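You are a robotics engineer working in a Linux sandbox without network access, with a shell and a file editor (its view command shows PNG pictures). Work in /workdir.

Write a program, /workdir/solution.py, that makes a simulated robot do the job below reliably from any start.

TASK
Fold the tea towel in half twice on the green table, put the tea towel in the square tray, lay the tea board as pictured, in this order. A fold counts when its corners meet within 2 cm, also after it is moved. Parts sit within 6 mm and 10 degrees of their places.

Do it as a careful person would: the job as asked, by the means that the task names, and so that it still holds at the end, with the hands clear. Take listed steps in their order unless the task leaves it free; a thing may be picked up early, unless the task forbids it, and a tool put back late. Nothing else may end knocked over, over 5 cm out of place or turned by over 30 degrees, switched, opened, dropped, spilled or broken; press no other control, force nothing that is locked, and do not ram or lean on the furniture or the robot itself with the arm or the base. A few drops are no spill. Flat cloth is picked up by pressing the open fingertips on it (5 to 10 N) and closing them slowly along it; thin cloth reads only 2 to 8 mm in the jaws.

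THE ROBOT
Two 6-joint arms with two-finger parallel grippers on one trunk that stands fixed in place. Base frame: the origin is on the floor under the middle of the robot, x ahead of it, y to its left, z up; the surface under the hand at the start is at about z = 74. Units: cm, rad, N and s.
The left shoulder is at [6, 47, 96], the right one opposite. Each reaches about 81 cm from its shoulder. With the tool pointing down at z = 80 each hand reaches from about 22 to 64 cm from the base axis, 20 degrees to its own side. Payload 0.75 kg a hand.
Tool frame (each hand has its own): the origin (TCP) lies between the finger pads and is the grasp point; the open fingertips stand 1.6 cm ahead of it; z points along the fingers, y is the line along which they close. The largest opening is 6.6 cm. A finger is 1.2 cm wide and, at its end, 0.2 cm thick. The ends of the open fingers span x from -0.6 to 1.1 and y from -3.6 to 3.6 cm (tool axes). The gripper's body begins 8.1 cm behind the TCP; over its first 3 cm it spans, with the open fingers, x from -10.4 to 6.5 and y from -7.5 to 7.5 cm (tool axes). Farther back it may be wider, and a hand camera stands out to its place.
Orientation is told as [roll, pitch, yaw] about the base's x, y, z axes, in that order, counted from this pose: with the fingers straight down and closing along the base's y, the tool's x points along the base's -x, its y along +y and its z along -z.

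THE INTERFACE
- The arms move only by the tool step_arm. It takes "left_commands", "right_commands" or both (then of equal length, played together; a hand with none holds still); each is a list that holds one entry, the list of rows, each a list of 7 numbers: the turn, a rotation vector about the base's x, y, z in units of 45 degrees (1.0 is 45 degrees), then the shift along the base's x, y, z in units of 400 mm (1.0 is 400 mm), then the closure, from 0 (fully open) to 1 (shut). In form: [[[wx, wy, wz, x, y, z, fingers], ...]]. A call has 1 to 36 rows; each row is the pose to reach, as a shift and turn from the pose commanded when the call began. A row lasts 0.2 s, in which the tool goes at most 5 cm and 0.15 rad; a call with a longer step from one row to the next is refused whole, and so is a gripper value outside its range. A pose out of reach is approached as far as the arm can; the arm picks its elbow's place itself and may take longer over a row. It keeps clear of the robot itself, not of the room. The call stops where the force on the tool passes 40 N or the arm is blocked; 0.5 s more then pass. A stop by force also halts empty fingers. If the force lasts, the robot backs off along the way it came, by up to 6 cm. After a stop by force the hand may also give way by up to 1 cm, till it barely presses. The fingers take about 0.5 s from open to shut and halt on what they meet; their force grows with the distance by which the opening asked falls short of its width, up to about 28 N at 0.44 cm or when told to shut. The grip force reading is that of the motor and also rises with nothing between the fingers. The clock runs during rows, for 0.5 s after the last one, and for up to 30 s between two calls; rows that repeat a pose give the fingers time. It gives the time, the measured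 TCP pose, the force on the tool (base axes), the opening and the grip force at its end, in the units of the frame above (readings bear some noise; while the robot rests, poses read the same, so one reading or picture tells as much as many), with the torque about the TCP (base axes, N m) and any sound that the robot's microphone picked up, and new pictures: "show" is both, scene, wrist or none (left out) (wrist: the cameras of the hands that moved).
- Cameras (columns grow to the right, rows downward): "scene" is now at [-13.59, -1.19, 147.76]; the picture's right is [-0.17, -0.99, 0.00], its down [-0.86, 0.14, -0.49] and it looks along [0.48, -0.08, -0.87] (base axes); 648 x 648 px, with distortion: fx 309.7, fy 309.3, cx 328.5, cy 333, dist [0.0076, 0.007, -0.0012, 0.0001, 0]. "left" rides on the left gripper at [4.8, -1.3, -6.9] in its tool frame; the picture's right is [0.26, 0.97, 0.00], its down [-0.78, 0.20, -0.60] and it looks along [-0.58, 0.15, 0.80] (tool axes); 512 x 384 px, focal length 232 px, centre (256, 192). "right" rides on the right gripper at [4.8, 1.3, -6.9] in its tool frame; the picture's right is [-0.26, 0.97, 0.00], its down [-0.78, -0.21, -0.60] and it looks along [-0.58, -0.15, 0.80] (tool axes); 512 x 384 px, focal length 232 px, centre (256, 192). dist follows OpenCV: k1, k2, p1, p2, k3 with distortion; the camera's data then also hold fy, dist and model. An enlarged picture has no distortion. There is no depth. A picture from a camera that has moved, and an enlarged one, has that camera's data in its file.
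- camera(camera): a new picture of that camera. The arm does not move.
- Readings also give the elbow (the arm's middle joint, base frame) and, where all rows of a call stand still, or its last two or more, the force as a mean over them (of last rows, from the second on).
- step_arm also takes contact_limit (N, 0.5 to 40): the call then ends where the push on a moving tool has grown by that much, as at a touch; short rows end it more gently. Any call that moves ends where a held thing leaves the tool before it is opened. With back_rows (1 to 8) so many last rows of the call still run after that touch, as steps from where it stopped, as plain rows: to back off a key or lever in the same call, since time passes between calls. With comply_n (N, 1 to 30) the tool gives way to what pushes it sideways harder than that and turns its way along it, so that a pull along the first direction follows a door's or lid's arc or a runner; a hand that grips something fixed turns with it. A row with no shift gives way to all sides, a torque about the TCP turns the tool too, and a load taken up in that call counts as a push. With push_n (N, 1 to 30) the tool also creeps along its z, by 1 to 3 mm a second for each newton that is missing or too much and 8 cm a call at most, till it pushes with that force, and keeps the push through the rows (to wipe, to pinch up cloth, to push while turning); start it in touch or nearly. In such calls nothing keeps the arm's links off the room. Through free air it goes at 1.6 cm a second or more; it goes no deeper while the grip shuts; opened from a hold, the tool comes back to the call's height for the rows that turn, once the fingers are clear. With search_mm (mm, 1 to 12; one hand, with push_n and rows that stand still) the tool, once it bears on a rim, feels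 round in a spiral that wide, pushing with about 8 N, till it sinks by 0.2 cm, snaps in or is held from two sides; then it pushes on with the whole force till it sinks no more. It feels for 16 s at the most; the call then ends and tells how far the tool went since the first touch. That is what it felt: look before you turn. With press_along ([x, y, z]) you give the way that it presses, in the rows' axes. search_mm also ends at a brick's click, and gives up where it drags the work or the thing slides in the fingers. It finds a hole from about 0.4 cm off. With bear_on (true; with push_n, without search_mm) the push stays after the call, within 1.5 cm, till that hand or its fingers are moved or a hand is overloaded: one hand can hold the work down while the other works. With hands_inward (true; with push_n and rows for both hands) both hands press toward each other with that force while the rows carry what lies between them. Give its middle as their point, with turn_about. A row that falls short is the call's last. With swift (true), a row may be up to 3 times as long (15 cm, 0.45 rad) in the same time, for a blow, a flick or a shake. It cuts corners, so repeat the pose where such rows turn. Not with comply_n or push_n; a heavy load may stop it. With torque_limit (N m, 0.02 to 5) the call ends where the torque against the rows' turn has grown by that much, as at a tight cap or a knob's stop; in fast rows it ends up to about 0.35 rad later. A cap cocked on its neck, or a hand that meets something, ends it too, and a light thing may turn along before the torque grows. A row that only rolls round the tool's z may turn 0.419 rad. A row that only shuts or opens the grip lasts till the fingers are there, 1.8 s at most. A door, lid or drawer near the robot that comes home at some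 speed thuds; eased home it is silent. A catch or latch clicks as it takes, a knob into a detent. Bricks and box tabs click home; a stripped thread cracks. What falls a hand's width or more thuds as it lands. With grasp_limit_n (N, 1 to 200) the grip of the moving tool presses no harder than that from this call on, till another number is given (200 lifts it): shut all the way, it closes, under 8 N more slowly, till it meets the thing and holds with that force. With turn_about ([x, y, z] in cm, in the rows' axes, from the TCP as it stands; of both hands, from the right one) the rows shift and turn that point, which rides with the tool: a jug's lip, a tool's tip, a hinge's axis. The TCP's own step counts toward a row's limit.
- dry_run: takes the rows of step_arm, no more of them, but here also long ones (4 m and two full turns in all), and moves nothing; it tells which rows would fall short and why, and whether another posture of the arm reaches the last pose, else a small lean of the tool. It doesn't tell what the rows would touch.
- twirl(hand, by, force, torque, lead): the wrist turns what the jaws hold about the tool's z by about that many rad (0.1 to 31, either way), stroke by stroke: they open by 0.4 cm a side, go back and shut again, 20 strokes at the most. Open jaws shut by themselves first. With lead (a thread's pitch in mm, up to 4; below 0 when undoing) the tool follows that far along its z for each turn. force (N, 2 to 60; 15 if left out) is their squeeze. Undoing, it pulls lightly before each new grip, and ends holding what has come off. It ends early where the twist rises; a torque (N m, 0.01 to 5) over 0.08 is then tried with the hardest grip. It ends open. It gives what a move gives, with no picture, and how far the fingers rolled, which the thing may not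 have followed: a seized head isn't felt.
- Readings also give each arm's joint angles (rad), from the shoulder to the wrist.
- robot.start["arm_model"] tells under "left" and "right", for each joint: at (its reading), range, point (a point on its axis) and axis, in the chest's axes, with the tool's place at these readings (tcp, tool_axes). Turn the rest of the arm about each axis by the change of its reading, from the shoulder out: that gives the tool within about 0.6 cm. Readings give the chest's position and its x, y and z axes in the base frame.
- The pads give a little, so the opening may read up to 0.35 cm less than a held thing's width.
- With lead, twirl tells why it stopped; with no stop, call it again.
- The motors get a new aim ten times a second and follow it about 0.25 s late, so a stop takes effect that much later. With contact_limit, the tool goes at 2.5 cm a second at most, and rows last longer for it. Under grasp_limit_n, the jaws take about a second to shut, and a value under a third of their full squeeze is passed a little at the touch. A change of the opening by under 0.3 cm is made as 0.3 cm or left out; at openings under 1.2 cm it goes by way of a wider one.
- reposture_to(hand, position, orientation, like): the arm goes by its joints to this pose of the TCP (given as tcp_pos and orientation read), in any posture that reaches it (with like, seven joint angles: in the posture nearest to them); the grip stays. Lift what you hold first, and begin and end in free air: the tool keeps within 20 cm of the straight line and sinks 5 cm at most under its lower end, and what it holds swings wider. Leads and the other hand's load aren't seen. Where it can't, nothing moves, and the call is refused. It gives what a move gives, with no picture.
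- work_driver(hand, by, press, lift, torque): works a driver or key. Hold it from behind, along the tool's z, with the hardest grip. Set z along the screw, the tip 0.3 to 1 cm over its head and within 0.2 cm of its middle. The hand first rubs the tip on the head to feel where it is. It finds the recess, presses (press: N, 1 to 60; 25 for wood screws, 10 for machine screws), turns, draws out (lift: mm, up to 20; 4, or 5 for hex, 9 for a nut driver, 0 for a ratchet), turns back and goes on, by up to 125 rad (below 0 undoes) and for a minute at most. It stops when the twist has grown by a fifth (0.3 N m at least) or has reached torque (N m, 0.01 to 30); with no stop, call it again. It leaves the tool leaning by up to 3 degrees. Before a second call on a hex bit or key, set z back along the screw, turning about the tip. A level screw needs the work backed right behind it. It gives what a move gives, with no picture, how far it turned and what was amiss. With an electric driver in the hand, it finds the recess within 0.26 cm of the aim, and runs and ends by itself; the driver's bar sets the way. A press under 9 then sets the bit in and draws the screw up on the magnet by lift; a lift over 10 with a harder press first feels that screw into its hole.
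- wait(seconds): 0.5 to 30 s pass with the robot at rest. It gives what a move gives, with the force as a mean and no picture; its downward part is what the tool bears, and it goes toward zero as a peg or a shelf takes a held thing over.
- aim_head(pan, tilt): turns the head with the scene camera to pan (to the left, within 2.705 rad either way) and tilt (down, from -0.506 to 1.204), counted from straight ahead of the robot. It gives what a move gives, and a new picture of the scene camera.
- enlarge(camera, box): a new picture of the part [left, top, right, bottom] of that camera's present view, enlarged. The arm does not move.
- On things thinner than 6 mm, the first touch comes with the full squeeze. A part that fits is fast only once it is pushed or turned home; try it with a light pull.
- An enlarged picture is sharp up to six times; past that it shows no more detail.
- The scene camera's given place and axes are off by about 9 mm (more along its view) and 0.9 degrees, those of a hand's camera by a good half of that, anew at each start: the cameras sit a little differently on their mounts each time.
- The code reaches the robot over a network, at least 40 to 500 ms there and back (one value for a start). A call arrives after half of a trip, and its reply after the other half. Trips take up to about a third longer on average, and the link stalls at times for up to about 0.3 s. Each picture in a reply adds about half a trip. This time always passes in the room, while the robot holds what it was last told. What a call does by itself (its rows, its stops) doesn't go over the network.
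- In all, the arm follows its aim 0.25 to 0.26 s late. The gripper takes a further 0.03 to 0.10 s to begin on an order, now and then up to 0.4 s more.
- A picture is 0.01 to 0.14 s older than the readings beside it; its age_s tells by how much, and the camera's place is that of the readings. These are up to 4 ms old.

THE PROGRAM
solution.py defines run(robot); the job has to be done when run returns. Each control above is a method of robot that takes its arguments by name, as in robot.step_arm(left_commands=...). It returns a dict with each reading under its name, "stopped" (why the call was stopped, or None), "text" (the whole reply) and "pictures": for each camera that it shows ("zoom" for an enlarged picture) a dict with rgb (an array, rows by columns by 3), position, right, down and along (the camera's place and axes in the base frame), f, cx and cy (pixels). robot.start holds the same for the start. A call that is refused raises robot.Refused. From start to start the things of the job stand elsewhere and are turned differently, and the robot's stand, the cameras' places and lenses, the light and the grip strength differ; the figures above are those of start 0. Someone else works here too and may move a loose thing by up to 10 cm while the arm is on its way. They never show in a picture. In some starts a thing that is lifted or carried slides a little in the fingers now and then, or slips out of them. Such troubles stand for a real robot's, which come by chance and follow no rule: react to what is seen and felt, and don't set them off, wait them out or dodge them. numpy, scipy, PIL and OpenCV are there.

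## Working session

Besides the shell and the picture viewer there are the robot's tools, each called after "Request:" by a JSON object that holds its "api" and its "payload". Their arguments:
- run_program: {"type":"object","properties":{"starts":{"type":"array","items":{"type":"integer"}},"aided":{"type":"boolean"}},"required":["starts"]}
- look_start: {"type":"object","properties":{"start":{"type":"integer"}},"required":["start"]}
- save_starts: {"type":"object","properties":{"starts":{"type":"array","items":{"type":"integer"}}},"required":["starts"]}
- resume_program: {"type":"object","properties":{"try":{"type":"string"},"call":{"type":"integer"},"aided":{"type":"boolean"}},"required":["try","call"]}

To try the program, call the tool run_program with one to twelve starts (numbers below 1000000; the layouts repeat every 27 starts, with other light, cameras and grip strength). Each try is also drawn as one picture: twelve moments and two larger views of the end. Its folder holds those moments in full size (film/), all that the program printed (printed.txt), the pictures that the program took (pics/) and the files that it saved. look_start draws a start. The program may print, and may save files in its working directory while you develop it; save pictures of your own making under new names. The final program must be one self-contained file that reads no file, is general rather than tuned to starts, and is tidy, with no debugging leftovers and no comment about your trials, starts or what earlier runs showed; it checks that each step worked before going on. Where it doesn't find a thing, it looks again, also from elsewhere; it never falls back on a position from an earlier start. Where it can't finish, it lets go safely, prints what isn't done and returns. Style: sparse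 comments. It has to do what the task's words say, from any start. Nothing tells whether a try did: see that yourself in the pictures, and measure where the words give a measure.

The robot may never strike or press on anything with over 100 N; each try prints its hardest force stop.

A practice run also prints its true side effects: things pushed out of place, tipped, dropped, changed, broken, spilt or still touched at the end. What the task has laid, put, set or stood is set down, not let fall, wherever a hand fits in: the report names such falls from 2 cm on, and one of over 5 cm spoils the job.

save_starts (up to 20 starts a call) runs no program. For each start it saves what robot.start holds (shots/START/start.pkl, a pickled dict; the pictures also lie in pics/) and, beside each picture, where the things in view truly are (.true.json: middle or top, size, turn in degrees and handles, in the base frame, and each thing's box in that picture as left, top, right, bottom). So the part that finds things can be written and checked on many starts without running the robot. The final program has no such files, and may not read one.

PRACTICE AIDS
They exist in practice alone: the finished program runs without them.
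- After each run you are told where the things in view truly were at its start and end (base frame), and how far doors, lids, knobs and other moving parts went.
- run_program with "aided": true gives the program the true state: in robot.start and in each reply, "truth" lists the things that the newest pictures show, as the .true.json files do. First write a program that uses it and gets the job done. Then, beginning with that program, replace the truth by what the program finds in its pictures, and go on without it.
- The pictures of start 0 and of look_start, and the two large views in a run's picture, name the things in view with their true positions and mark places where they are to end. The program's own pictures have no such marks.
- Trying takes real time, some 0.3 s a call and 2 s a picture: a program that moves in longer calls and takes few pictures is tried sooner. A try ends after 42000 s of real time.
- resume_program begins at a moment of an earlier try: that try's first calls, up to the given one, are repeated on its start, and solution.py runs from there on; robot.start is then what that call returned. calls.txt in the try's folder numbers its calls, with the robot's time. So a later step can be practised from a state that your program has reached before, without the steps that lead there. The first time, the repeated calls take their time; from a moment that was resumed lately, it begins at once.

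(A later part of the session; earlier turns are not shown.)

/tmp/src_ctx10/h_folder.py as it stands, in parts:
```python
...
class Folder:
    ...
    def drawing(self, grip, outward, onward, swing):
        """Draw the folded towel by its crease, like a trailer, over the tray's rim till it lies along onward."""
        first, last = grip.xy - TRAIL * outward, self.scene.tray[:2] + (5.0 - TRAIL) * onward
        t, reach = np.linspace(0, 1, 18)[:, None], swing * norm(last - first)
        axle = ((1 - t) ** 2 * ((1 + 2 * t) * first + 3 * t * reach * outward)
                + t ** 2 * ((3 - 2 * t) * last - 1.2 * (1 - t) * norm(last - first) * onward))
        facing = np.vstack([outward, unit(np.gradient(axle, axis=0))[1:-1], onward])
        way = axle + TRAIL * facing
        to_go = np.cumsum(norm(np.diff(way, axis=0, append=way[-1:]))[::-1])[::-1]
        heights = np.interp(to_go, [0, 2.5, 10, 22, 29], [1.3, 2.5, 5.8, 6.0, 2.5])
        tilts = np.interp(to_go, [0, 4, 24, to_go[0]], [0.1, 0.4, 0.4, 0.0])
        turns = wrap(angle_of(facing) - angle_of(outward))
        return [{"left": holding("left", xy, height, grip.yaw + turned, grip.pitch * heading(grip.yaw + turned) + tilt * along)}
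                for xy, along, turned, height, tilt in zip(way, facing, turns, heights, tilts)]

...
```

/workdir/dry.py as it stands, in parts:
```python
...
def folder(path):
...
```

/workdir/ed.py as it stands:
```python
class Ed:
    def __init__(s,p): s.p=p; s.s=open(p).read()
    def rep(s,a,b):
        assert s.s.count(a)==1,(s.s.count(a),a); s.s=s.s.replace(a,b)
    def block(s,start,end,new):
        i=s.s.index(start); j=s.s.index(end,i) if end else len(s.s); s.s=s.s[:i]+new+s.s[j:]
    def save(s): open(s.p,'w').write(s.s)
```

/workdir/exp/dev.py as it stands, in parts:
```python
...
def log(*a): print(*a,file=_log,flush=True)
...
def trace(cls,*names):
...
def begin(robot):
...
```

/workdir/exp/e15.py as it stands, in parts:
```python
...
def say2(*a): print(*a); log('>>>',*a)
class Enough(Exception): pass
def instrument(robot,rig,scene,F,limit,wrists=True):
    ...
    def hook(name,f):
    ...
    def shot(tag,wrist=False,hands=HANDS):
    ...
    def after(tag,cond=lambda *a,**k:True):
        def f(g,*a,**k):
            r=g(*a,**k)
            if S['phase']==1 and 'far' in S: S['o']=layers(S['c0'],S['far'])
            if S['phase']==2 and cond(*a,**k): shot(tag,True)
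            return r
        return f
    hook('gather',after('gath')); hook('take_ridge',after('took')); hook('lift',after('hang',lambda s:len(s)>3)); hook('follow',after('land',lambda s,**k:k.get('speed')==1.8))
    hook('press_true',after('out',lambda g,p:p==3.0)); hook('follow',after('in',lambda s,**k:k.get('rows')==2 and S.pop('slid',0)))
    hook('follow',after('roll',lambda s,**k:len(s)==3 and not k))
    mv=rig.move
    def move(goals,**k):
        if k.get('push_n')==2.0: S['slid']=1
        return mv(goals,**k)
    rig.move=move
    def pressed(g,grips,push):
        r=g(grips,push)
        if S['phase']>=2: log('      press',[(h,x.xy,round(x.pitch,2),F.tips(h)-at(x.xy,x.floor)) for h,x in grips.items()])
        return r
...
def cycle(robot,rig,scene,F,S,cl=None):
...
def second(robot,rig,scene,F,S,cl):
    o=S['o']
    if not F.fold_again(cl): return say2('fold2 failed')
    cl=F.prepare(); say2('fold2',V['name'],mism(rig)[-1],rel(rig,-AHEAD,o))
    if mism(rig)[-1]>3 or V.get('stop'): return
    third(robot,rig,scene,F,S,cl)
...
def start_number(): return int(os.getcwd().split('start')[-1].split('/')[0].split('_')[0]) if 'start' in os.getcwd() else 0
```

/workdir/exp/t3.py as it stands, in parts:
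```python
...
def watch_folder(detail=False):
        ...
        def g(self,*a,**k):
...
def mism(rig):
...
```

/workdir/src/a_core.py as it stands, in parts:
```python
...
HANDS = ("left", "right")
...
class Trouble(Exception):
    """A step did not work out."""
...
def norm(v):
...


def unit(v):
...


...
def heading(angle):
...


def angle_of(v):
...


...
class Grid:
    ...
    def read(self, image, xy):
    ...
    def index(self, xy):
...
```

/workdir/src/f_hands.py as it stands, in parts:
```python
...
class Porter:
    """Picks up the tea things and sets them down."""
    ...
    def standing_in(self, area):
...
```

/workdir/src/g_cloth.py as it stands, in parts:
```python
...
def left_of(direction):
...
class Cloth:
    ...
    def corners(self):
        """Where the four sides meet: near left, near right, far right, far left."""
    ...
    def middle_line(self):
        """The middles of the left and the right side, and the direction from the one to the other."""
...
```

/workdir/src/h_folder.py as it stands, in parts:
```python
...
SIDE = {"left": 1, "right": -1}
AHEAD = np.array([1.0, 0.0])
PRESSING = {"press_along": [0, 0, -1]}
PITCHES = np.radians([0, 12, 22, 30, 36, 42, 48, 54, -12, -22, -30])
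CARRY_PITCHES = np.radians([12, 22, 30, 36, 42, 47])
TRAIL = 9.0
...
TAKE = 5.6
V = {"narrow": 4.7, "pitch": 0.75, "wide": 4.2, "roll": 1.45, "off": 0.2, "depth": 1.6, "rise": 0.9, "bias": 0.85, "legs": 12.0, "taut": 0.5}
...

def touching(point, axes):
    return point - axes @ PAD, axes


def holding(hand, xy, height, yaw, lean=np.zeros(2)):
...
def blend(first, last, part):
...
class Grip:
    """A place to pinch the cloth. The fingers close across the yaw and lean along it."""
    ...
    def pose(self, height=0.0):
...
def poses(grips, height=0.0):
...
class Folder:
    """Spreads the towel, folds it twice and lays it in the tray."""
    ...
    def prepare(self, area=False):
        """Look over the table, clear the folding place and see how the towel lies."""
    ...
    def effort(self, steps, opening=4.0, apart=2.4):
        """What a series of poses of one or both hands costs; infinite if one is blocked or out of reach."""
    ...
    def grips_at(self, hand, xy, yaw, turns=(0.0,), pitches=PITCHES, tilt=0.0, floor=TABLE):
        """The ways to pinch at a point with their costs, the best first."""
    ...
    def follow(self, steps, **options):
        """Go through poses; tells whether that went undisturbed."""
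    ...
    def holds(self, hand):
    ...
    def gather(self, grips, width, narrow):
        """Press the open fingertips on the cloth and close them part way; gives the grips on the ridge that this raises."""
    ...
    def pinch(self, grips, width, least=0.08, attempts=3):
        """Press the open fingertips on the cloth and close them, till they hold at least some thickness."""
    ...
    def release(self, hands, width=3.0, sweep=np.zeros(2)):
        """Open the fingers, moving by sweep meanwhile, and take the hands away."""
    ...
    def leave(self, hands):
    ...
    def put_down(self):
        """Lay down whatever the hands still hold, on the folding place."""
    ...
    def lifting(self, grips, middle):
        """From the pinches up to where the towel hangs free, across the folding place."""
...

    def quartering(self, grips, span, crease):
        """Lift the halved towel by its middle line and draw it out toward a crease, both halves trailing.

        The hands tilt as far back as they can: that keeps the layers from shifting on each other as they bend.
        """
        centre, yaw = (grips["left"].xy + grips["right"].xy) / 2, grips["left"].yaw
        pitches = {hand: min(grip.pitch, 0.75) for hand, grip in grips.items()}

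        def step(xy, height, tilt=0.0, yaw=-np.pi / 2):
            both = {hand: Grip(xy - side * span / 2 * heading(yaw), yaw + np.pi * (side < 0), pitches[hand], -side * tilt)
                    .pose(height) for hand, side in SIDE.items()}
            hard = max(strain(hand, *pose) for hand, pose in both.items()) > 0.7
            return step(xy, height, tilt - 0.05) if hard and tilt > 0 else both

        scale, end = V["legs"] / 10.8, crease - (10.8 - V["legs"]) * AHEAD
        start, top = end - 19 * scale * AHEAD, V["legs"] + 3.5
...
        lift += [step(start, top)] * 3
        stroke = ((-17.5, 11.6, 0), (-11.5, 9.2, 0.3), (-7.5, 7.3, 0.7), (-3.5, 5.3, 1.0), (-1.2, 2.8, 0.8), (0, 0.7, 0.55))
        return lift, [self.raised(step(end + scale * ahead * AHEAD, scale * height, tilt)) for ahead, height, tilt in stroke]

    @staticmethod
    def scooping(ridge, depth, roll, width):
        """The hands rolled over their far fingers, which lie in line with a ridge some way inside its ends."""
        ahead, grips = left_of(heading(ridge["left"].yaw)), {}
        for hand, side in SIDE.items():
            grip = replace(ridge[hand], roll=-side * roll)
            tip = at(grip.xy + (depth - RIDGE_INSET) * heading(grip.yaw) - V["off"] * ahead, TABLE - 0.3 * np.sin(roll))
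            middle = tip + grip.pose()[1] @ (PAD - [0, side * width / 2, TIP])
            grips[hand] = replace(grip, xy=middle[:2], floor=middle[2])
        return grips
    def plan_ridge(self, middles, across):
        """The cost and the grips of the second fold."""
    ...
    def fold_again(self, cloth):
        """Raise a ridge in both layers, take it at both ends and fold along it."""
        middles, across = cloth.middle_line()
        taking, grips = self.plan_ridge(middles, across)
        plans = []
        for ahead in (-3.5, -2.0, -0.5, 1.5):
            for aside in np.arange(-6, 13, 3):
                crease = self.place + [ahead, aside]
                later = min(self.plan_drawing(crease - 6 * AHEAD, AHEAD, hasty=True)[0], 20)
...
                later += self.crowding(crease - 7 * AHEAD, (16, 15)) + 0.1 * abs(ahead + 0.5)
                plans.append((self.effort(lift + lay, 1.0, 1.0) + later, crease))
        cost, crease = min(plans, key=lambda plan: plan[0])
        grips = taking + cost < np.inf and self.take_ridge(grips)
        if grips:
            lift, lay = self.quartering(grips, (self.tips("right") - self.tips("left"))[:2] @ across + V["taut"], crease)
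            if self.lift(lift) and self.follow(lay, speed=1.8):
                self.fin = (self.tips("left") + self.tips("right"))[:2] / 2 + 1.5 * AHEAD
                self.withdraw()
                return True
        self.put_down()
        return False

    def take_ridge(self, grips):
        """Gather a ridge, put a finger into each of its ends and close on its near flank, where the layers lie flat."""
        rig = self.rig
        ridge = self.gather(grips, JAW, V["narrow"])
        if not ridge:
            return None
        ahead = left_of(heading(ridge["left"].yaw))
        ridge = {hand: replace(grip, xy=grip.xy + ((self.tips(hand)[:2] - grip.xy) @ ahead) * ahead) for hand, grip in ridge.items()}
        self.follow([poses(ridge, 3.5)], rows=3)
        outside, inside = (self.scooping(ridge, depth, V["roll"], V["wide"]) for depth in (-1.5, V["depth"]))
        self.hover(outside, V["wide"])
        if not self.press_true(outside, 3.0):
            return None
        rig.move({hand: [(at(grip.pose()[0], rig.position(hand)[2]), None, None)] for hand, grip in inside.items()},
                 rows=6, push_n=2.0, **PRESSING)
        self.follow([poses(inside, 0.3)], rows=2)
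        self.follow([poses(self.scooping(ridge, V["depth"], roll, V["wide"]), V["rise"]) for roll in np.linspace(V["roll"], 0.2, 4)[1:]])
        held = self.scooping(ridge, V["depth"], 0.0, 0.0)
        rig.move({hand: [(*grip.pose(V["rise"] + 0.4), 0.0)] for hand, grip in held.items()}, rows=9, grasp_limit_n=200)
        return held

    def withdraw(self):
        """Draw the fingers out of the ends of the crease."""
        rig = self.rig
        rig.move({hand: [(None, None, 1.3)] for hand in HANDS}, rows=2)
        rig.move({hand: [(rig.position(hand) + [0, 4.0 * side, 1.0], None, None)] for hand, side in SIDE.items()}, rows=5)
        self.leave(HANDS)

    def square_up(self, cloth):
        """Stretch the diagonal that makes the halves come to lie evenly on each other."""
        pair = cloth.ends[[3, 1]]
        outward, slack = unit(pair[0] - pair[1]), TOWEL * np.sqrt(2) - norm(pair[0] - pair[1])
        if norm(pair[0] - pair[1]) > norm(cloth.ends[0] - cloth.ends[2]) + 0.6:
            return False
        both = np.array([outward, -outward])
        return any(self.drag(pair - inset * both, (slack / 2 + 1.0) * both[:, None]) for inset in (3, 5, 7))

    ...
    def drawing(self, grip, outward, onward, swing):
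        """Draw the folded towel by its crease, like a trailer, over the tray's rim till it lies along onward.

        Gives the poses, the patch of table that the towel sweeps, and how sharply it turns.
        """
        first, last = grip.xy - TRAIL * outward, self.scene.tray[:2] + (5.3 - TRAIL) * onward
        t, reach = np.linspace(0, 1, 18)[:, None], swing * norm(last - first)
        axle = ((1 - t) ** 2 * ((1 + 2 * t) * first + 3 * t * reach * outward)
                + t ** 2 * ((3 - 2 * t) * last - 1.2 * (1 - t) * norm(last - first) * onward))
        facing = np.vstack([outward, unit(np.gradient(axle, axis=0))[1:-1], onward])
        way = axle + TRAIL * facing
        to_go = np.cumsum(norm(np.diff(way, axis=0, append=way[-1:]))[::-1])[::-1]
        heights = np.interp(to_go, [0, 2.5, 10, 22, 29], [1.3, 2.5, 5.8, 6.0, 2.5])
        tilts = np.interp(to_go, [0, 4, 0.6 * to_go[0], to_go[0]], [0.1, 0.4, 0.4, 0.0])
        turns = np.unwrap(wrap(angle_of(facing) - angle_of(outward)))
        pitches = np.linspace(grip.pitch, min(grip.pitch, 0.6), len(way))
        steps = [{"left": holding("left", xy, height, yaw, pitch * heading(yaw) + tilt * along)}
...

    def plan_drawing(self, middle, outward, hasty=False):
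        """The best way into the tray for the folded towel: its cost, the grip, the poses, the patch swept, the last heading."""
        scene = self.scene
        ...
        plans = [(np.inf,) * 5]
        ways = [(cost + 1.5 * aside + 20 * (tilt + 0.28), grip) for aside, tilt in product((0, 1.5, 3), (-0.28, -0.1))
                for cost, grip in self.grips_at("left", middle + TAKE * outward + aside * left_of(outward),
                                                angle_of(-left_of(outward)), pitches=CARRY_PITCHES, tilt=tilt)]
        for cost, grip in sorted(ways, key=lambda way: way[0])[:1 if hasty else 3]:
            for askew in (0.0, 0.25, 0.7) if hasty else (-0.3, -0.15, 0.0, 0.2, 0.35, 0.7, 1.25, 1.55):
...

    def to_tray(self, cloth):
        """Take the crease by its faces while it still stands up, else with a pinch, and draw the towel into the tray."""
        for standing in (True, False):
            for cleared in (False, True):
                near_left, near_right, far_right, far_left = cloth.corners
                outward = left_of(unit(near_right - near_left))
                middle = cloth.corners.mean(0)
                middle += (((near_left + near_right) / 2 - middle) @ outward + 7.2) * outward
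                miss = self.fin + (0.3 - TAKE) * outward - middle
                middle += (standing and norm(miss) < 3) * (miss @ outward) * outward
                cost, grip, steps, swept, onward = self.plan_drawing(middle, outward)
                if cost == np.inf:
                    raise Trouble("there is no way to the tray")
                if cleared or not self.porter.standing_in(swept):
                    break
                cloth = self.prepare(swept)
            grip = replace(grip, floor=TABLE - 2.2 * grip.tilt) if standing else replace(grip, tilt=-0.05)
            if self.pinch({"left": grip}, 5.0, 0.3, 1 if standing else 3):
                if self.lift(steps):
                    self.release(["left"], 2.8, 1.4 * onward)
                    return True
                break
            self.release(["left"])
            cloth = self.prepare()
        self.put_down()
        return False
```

View /workdir/pics/a.png

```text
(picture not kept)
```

View /workdir/pics/b.png

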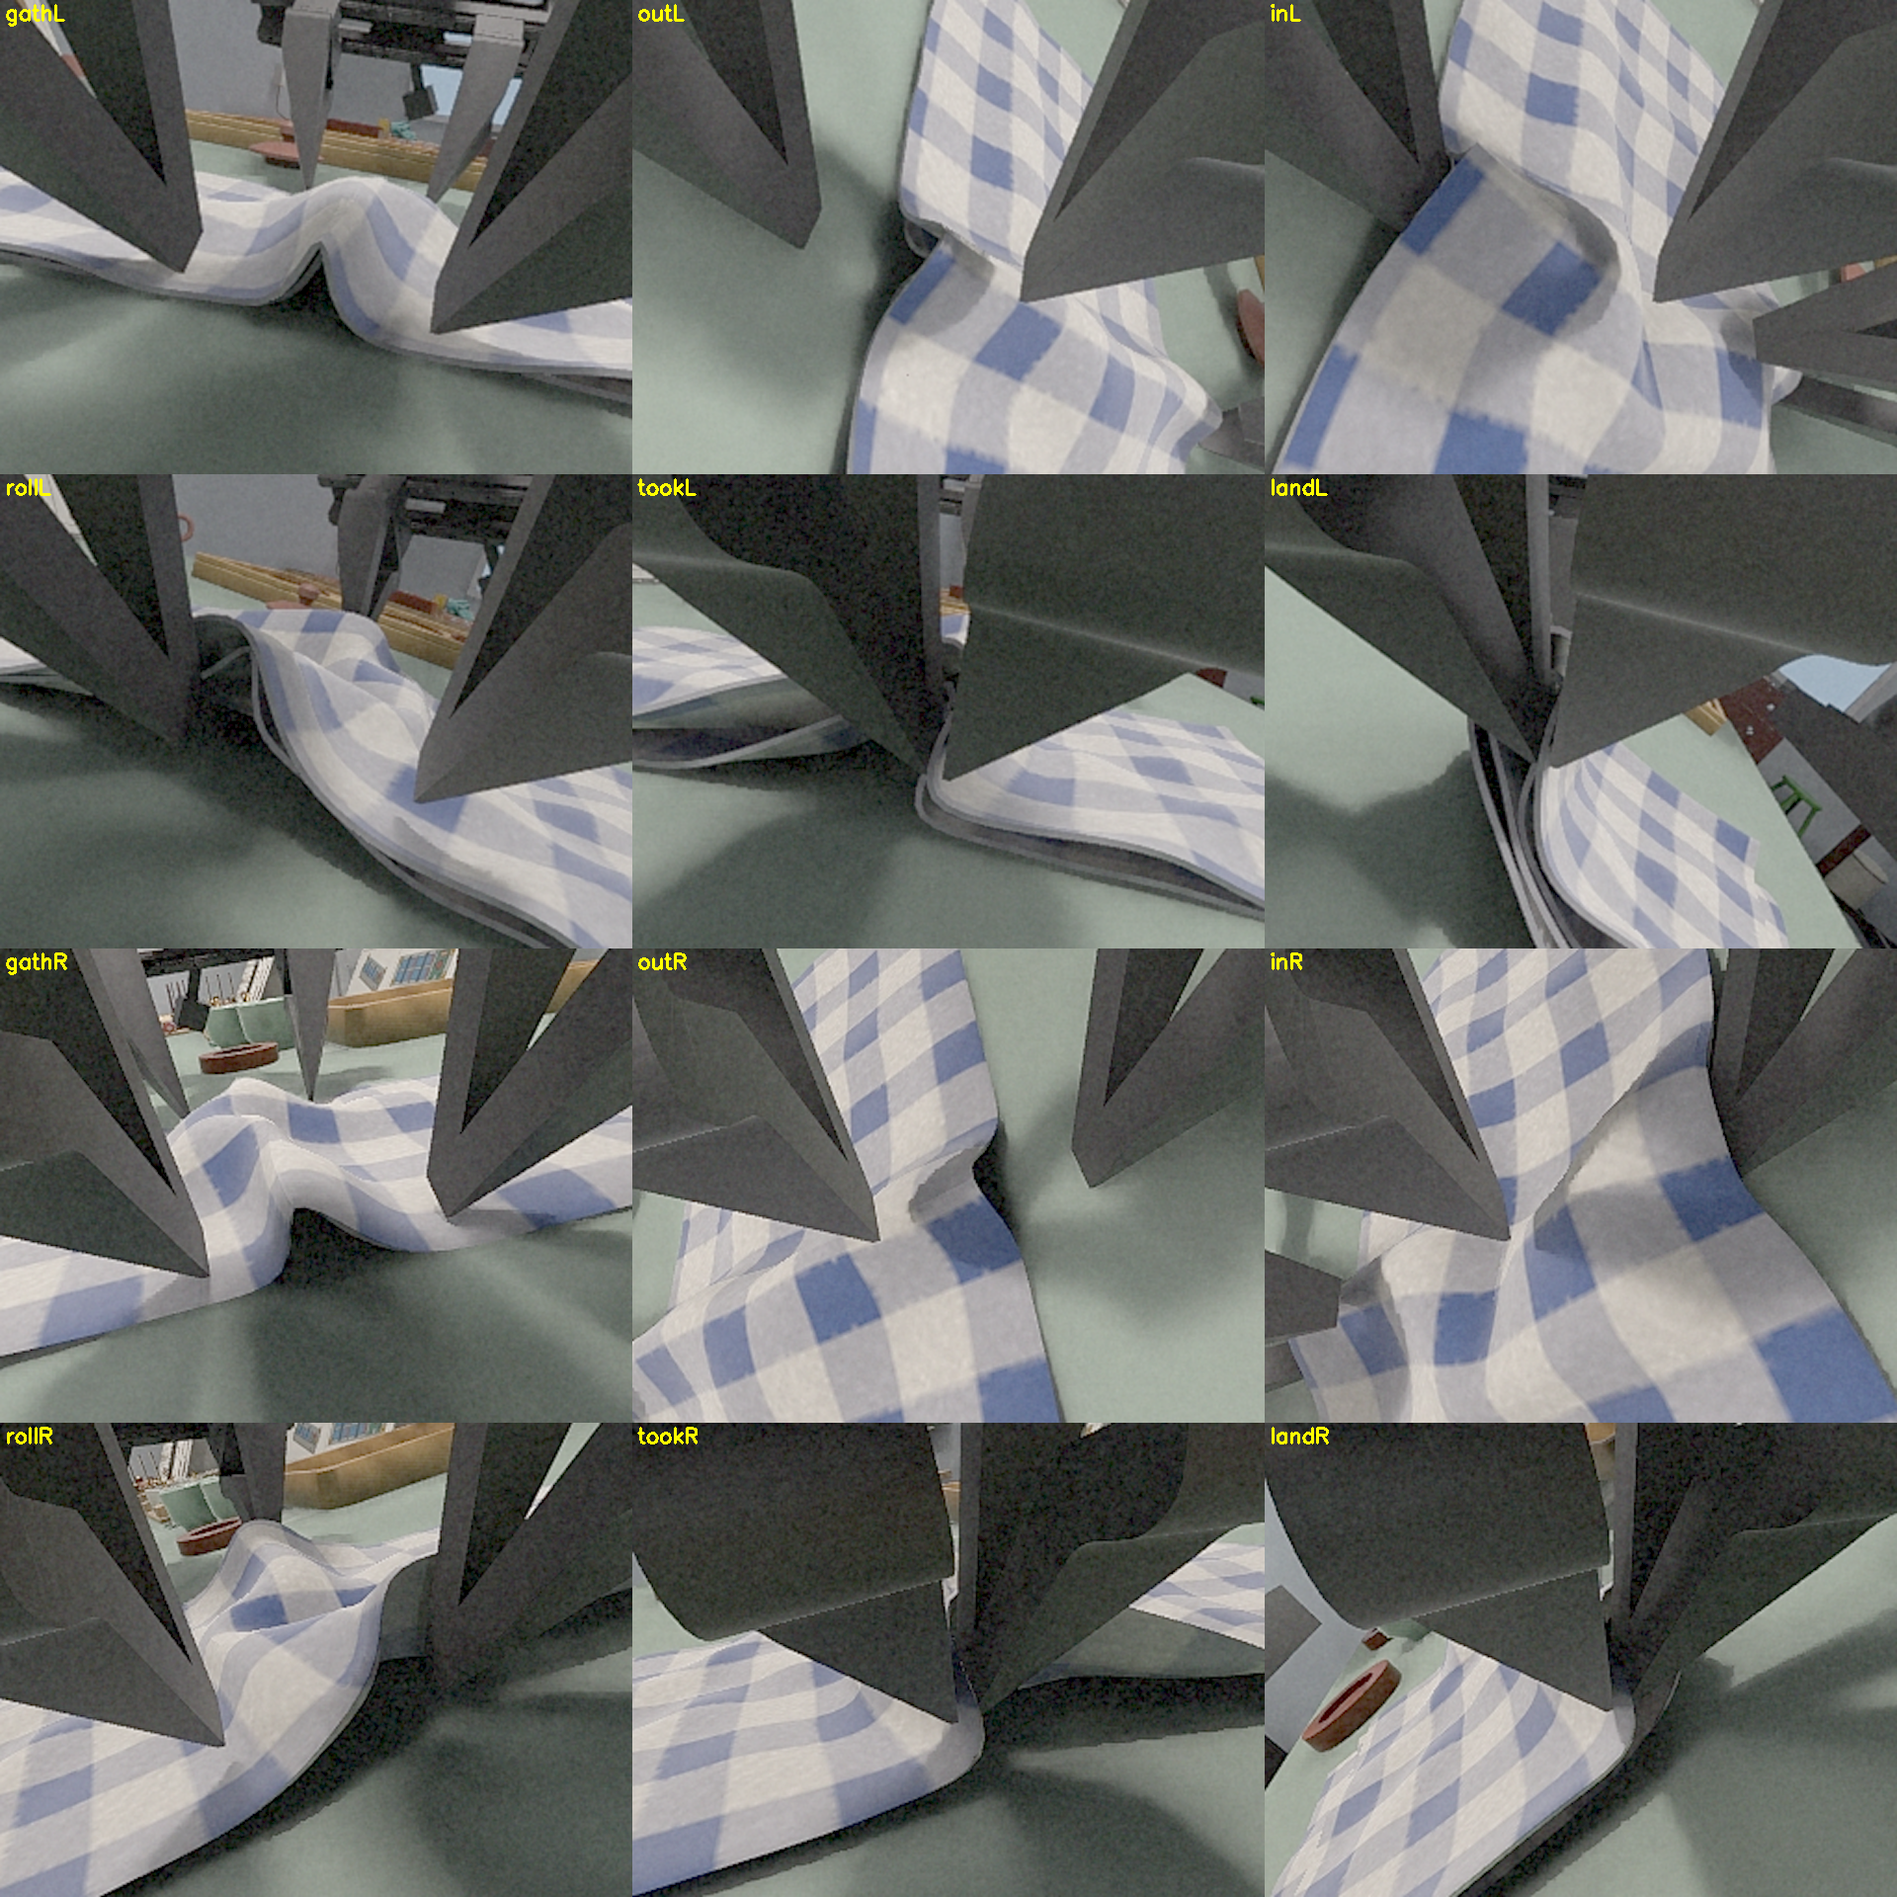

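```bash
cd /workdir && grep -E "SNAP|rt=" runs/074_start39/log.txt | cut -c1-40 | head -40
```

```text
#152 t=259.4 rt=8 SNAP [[27.6, 4.1, 0.2]
#166 t=281.2 rt=191 SNAP gath [[29.0, 4.
#167 t=281.2 rt=193 SNAP gathL [[29.0, 4
#168 t=281.2 rt=196 SNAP gathR [[29.0, 4
#178 t=295.8 rt=258 SNAP out [[28.9, 4.2
#179 t=295.8 rt=260 SNAP outL [[28.9, 4.
#180 t=295.8 rt=262 SNAP outR [[28.9, 4.
#183 t=299.8 rt=318 SNAP in [[28.7, 4.2,
#184 t=299.8 rt=325 SNAP inL [[28.7, 4.2
#185 t=299.8 rt=330 SNAP inR [[28.7, 4.2
#187 t=303.9 rt=361 SNAP roll [[28.7, 4.
#188 t=303.9 rt=364 SNAP rollL [[28.7, 4
#189 t=303.9 rt=367 SNAP rollR [[28.7, 4
#191 t=307.3 rt=430 SNAP took [[30.8, 3.
#192 t=307.3 rt=439 SNAP tookL [[30.8, 3
#193 t=307.3 rt=444 SNAP tookR [[30.8, 3
#196 t=313.3 rt=572 SNAP hang [[21.0, 11
#197 t=313.3 rt=580 SNAP hangL [[22.1, 1
#198 t=313.3 rt=586 SNAP hangR [[21.5, 1
#200 t=318.5 rt=656 SNAP land [[33.1, 12
#201 t=318.5 rt=668 SNAP landL [[33.1, 1
#202 t=318.5 rt=680 SNAP landR [[33.1, 1
#152-206 t=328.4 rt=788 fold_again  -> T
#211 t=329.5 rt=809 SNAP [[33.1, 12.4, 0
```

```bash
cd /workdir
cat > p.py <<'EOF'
from ed import Ed
e=Ed('src/h_folder.py')
e.block('V = {','\n\n\ndef touching','V = {"narrow": 4.7, "pitch": 0.75, "wide": 4.2, "roll": 1.45, "landing": 1.45, "off": 0.2, "depth": 1.6, "bias": 0.85, "legs": 13.0, "taut": 0.3,\n     "along": 1, "take": 5.0}\nRIDGE_INSET = 1.5')
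e.block('    def quartering','    @staticmethod\n    def scooping','''    def quartering(self, grips, span, crease):
        """Lift the halved towel by its middle line and draw it out toward a crease, both halves trailing."""
        centre, yaw = (grips["left"].xy + grips["right"].xy) / 2, grips["left"].yaw

        def step(xy, height, part=0.0, yaw=-np.pi / 2):
            return {hand: Grip(xy - side * span / 2 * heading(yaw), yaw + np.pi * (side < 0), grips[hand].pitch,
                               roll=-side * blend(V["roll"], V["landing"], part)).pose(height) for hand, side in SIDE.items()}

        start, top = crease - 20.5 * AHEAD, 16.5
        lift = [poses(grips, 3)] + [step(blend(centre, [centre[0], start[1]], part), share * top, yaw=yaw) for share, part in ((0.6, 0.1), (1, 0.4))]
        lift += [step(start, top)] * 3
        stroke = ((-19, 14, 0), (-13, 10.8, 0.3), (-8.5, 8.0, 0.7), (-4, 4.8, 1.0), (-1.4, 2.2, 1.0), (0, 0.6, 1.0))
        return lift, [step(crease + ahead * AHEAD, height, part) for ahead, height, part in stroke]

''')
e.rep('''                lift, lay = self.quartering(grips, norm(grips["left"].xy - grips["right"].xy) + 1.0, crease)
''','''                held = self.scooping(grips, V["depth"], V["roll"], 0.0)
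                lift, lay = self.quartering(held, norm(held["left"].xy - held["right"].xy) + 0.6, crease)
''')
e.rep('for ahead in (-3.5, -2.0, -0.5, 1.5):','for ahead in (-2.0, -0.5, 1.0, 3.0):')
e.rep('0.1 * abs(ahead + 0.5)','0.1 * abs(ahead - 1.0)')
e.rep('plans.append((self.effort(lift + lay, 1.0, 1.0) + later, crease))','plans.append((self.effort(lift + lay + [self.withdrawn(lay[-1])], 1.3) + later, crease))')
e.block('        self.follow([poses(inside, 0.3)], rows=2)','    def square_up','''        self.follow([poses(inside, 0.3)], rows=2)
        held = self.scooping(ridge, V["depth"], V["roll"], 0.0)
        rig.move({hand: [(*grip.pose(0.4), 0.0)] for hand, grip in held.items()}, rows=8, grasp_limit_n=200)
        return held

    @staticmethod
    def withdrawn(step):
        return {hand: (position + [0, 4.0 * SIDE[hand], 1.5], axes) for hand, (position, axes) in step.items()}

    def withdraw(self):
        """Draw the fingers out of the ends of the crease."""
        self.rig.move({hand: [(None, None, 1.3)] for hand in HANDS}, rows=2)
        self.follow([self.withdrawn({hand: self.rig.pose(hand) for hand in HANDS})], rows=5)
        self.leave(HANDS)

''')
e.rep('''        ways = [(cost + 1.5 * aside + 20 * (tilt + 0.28), grip) for aside, tilt in product((0, 1.5, 3), (-0.28, -0.1))
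                for cost, grip in self.grips_at("left", middle + TAKE * outward + aside * left_of(outward),
                                                angle_of(-left_of(outward)), pitches=CARRY_PITCHES, tilt=tilt)]
''','''        ways = [(cost + 1.5 * aside, grip) for aside in (0, 1.5, 3)
                for cost, grip in (self.grips_at("left", middle + 5.0 * outward + aside * left_of(outward), angle_of(outward), pitches=PITCHES[:6]) if V["along"] else
                                   self.grips_at("left", middle + TAKE * outward + aside * left_of(outward),
                                                 angle_of(-left_of(outward)), pitches=CARRY_PITCHES, tilt=-0.05))]
''')
e.rep('''        pitches = np.linspace(grip.pitch, min(grip.pitch, 0.6), len(way))''','''        pitches = np.linspace(grip.pitch, min(grip.pitch, 0.1 if V["along"] else 0.6), len(way))''')
e.rep('(5.3 - TRAIL) * onward','(5.0 - TRAIL) * onward')
e.block('    def to_tray',None,'''    def to_tray(self, cloth):
        """Pinch the middle of the crease and draw the towel into the tray."""
        rig = self.rig
        for cleared in (False, True):
            near_left, near_right, far_right, far_left = cloth.corners
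            outward = left_of(unit(near_right - near_left))
            middle = cloth.corners.mean(0)
            middle += (((near_left + near_right) / 2 - middle) @ outward + 7.2) * outward
            cost, grip, steps, swept, onward = self.plan_drawing(middle, outward)
            if cost == np.inf:
                raise Trouble("there is no way to the tray")
            if cleared or not self.porter.standing_in(swept):
                break
            cloth = self.prepare(swept)
        if V["along"]:
            taken = self.pinch({"left": grip}, V["take"], 0.15)
        else:
            self.gather({"left": grip}, 5.0, 2.4)
            rig.move({"left": [(None, None, 0.0)]}, rows=8, push_n=1.0, grasp_limit_n=3, **PRESSING)
            taken = self.holds("left")
        if taken and self.lift(steps):
            self.release(["left"], 2.8, (1 - V["along"]) * 1.4 * onward)
            return True
        self.put_down()
        return False
''')
e.save()
e=Ed('exp/e15.py')
e.rep("hook('press_true',after('out',lambda g,p:p==3.0)); ","")
e.rep("    hook('follow',after('roll',lambda s,**k:len(s)==3 and not k))\n","""    def lifting(g,steps):
        if S['phase']!=3: return g(steps)
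        S['out']=-AHEAD; shot('tgrip',True,['left']); r=g(steps); S['out']=-S['on']; shot('tland',True,['left']); return r
    hook('lift',lifting)
""")
e.rep("if mism(rig)[-1]>3 or","if mism(rig)[-1]>3.5 or")
e.save()
EOF
python3 p.py && cat > exp/r18.py <<'EOF'
VARS=[dict(name='P',landing=1.45,bias=.85,along=1,take=4.2),
 dict(name='Q',landing=1.95,bias=.85,along=1,take=6.0),
 dict(name='R',landing=0.9,bias=.5,along=0),
 dict(name='S',landing=1.45,bias=.3,along=1,take=5.0)]
STARTS=[14,41,68,95,3,30,57,84,12,39,21,48]
def run(robot):
    robot,rig,scene=begin(robot); watch_folder(); trace(Porter,'set_aside'); trace(Folder,'smooth','comb','swivel','retrieve','rub')
    F=Folder(rig,scene,Porter(rig,scene)); log('zone',F.place); S=instrument(robot,rig,scene,F,250)
    try:
        V.update(VARS[STARTS.index(start_number())%4],square=0)
        cycle(robot,rig,scene,F,S)
    except Enough: say2('enough')
    except Trouble as e: say2('trouble',e)
    except Exception: log(traceback.format_exc()); print('crash')
EOF
./build.sh exp/t3.py exp/e15.py exp/r18.py && cat > d6.py <<'EOF'
from dry import *
exec(open('exp/r18.py').read().split('def run')[0])
for v in VARS[:3]:
  V.update(v); print(v)
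  for s,n,n2 in ((39,151,182),(57,202,245),(21,215,258),(48,190,229),(12,153,200),(95,0,0),(30,0,0),(3,0,0)):
    if not n:
        L=open(f'runs/072_start{s}/log.txt').read().split('LAYERS')[1]; import re; n,n2=map(int,re.findall(r'STATE st(\d+)',L)[:2])
    F,cl,v=folder(f'runs/072_start{s}/st{n}.pkl'); F.fin=None
    m,a=cl.middle_line(); c,g=F.plan_ridge(m,a); t=time.time()
    r=F.fold_again(cl); print(s,round(c,1),r,round(F.rig.worst,2),F.rig.rows,F.fin,round(time.time()-t,1),end=' | ')
    if F.fin is not None:
        p=F.plan_drawing(F.fin-7.5*AHEAD,AHEAD); print('draw',round(p[0],1),p[0]<99 and (round(p[1].pitch,2),p[4],F.porter.standing_in(p[3]) and 'clear'),'tray',F.scene.tray,end='')
    print()
F,cl,v=folder('runs/072_start57/st245.pkl')
for al in (0,1): V['along']=al; print(F.to_tray(cl))
EOF
python3 d6.py
```

```text
{'name': 'P', 'landing': 1.45, 'bias': 0.85, 'along': 1, 'take': 4.2}
39 0.6 True 0.46 154 [45.   2.6] 0.8 | draw 1.9 (np.float64(0.21), array([0.21, 0.98]), []) tray [61.13 29.42  1.56]
57 0.4 True 0.4 152 [46.5  0. ] 0.9 | draw 3.5 (np.float64(0.38), array([0.39, 0.92]), []) tray [68.22 31.75  1.87]
21 0.7 True 0.51 152 [45.  -3.2] 0.8 | draw 4.9 (np.float64(0.52), array([-0.05,  1.  ]), 'clear') tray [60.85 36.91  1.47]
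48 0.2 True 0.32 153 [45.  -6.2] 0.8 | draw 6.4 (np.float64(0.63), array([-0.05,  1.  ]), 'clear') tray [60.82 36.74  1.47]
12 0.7 True 0.5 154 [45.   5.6] 0.8 | draw 1.7 (np.float64(0.0), array([0.2 , 0.98]), []) tray [60.92 29.45  1.57]
95 0.4 True 0.52 154 [42.7  0. ] 0.8 | draw 1.5 (np.float64(0.21), array([0.17, 0.99]), []) tray [56.71 32.89  1.6 ]
30 0.5 True 0.44 152 [46.5  0. ] 0.8 | draw 3.5 (np.float64(0.38), array([0.39, 0.92]), []) tray [68.39 31.62  1.87]
3 0.6 True 0.48 152 [46.5  0. ] 0.8 | draw 3.5 (np.float64(0.38), array([0.39, 0.92]), []) tray [68.3  31.64  1.87]
{'name': 'Q', 'landing': 1.95, 'bias': 0.85, 'along': 1, 'take': 6.0}
39 0.6 True 0.46 152 [43.5 -3.4] 0.8 | draw 2.5 (np.float64(0.52), array([0.21, 0.98]), []) tray [61.13 29.42  1.56]
57 0.4 True 0.4 152 [46.5  0. ] 0.8 | draw 3.5 (np.float64(0.38), array([0.39, 0.92]), []) tray [68.22 31.75  1.87]
21 0.7 True 0.51 151 [48.5 -6.2] 0.7 | draw 9.1 (np.float64(0.73), array([0.1 , 0.99]), 'clear') tray [60.85 36.91  1.47]
48 0.2 True 0.32 152 [48.5 -6.2] 0.8 | draw 9.4 (np.float64(0.73), array([0.1 , 0.99]), 'clear') tray [60.82 36.74  1.47]
12 0.7 True 0.5 154 [46.5  5.6] 0.8 | draw 1.8 (np.float64(0.0), array([0.2 , 0.98]), []) tray [60.92 29.45  1.57]
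95 0.4 True 0.53 154 [42.7  0. ] 0.8 | draw 1.5 (np.float64(0.21), array([0.17, 0.99]), []) tray [56.71 32.89  1.6 ]
30 0.5 True 0.44 152 [46.5  0. ] 0.8 | draw 3.5 (np.float64(0.38), array([0.39, 0.92]), []) tray [68.39 31.62  1.87]
3 0.6 True 0.48 152 [46.5  0. ] 0.7 | draw 3.5 (np.float64(0.38), array([0.39, 0.92]), []) tray [68.3  31.64  1.87]
{'name': 'R', 'landing': 0.9, 'bias': 0.5, 'along': 0}
39 0.5 True 0.44 152 [46.5 -0.4] 0.8 | draw 1.6 (np.float64(0.38), array([0.21, 0.98]), []) tray [61.13 29.42  1.56]
57 0.4 True 0.38 152 [46.5 -3. ] 0.8 | draw 3.0 (np.float64(0.52), array([0.39, 0.92]), []) tray [68.22 31.75  1.87]
21 0.7 True 0.49 152 [43.5 -3.2] 0.8 | draw 3.8 (np.float64(0.38), array([-0.05,  1.  ]), 'clear') tray [60.85 36.91  1.47]
48 0.2 True 0.37 153 [43.5 -3.2] 0.8 | draw 3.8 (np.float64(0.38), array([-0.05,  1.  ]), 'clear') tray [60.82 36.74  1.47]
12 0.6 True 0.48 154 [46.5  5.6] 0.8 | draw 1.3 (np.float64(0.21), array([0.2 , 0.98]), []) tray [60.92 29.45  1.57]
95 0.4 True 0.39 153 [45.7  0. ] 0.8 | draw 1.5 (np.float64(0.38), array([0.17, 0.99]), []) tray [56.71 32.89  1.6 ]
30 0.5 True 0.42 152 [46.5 -3. ] 0.8 | draw 3.0 (np.float64(0.52), array([0.39, 0.92]), []) tray [68.39 31.62  1.87]
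3 0.6 True 0.46 152 [46.5 -3. ] 0.8 | draw 3.0 (np.float64(0.52), array([0.39, 0.92]), []) tray [68.3  31.64  1.87]
True
True
```

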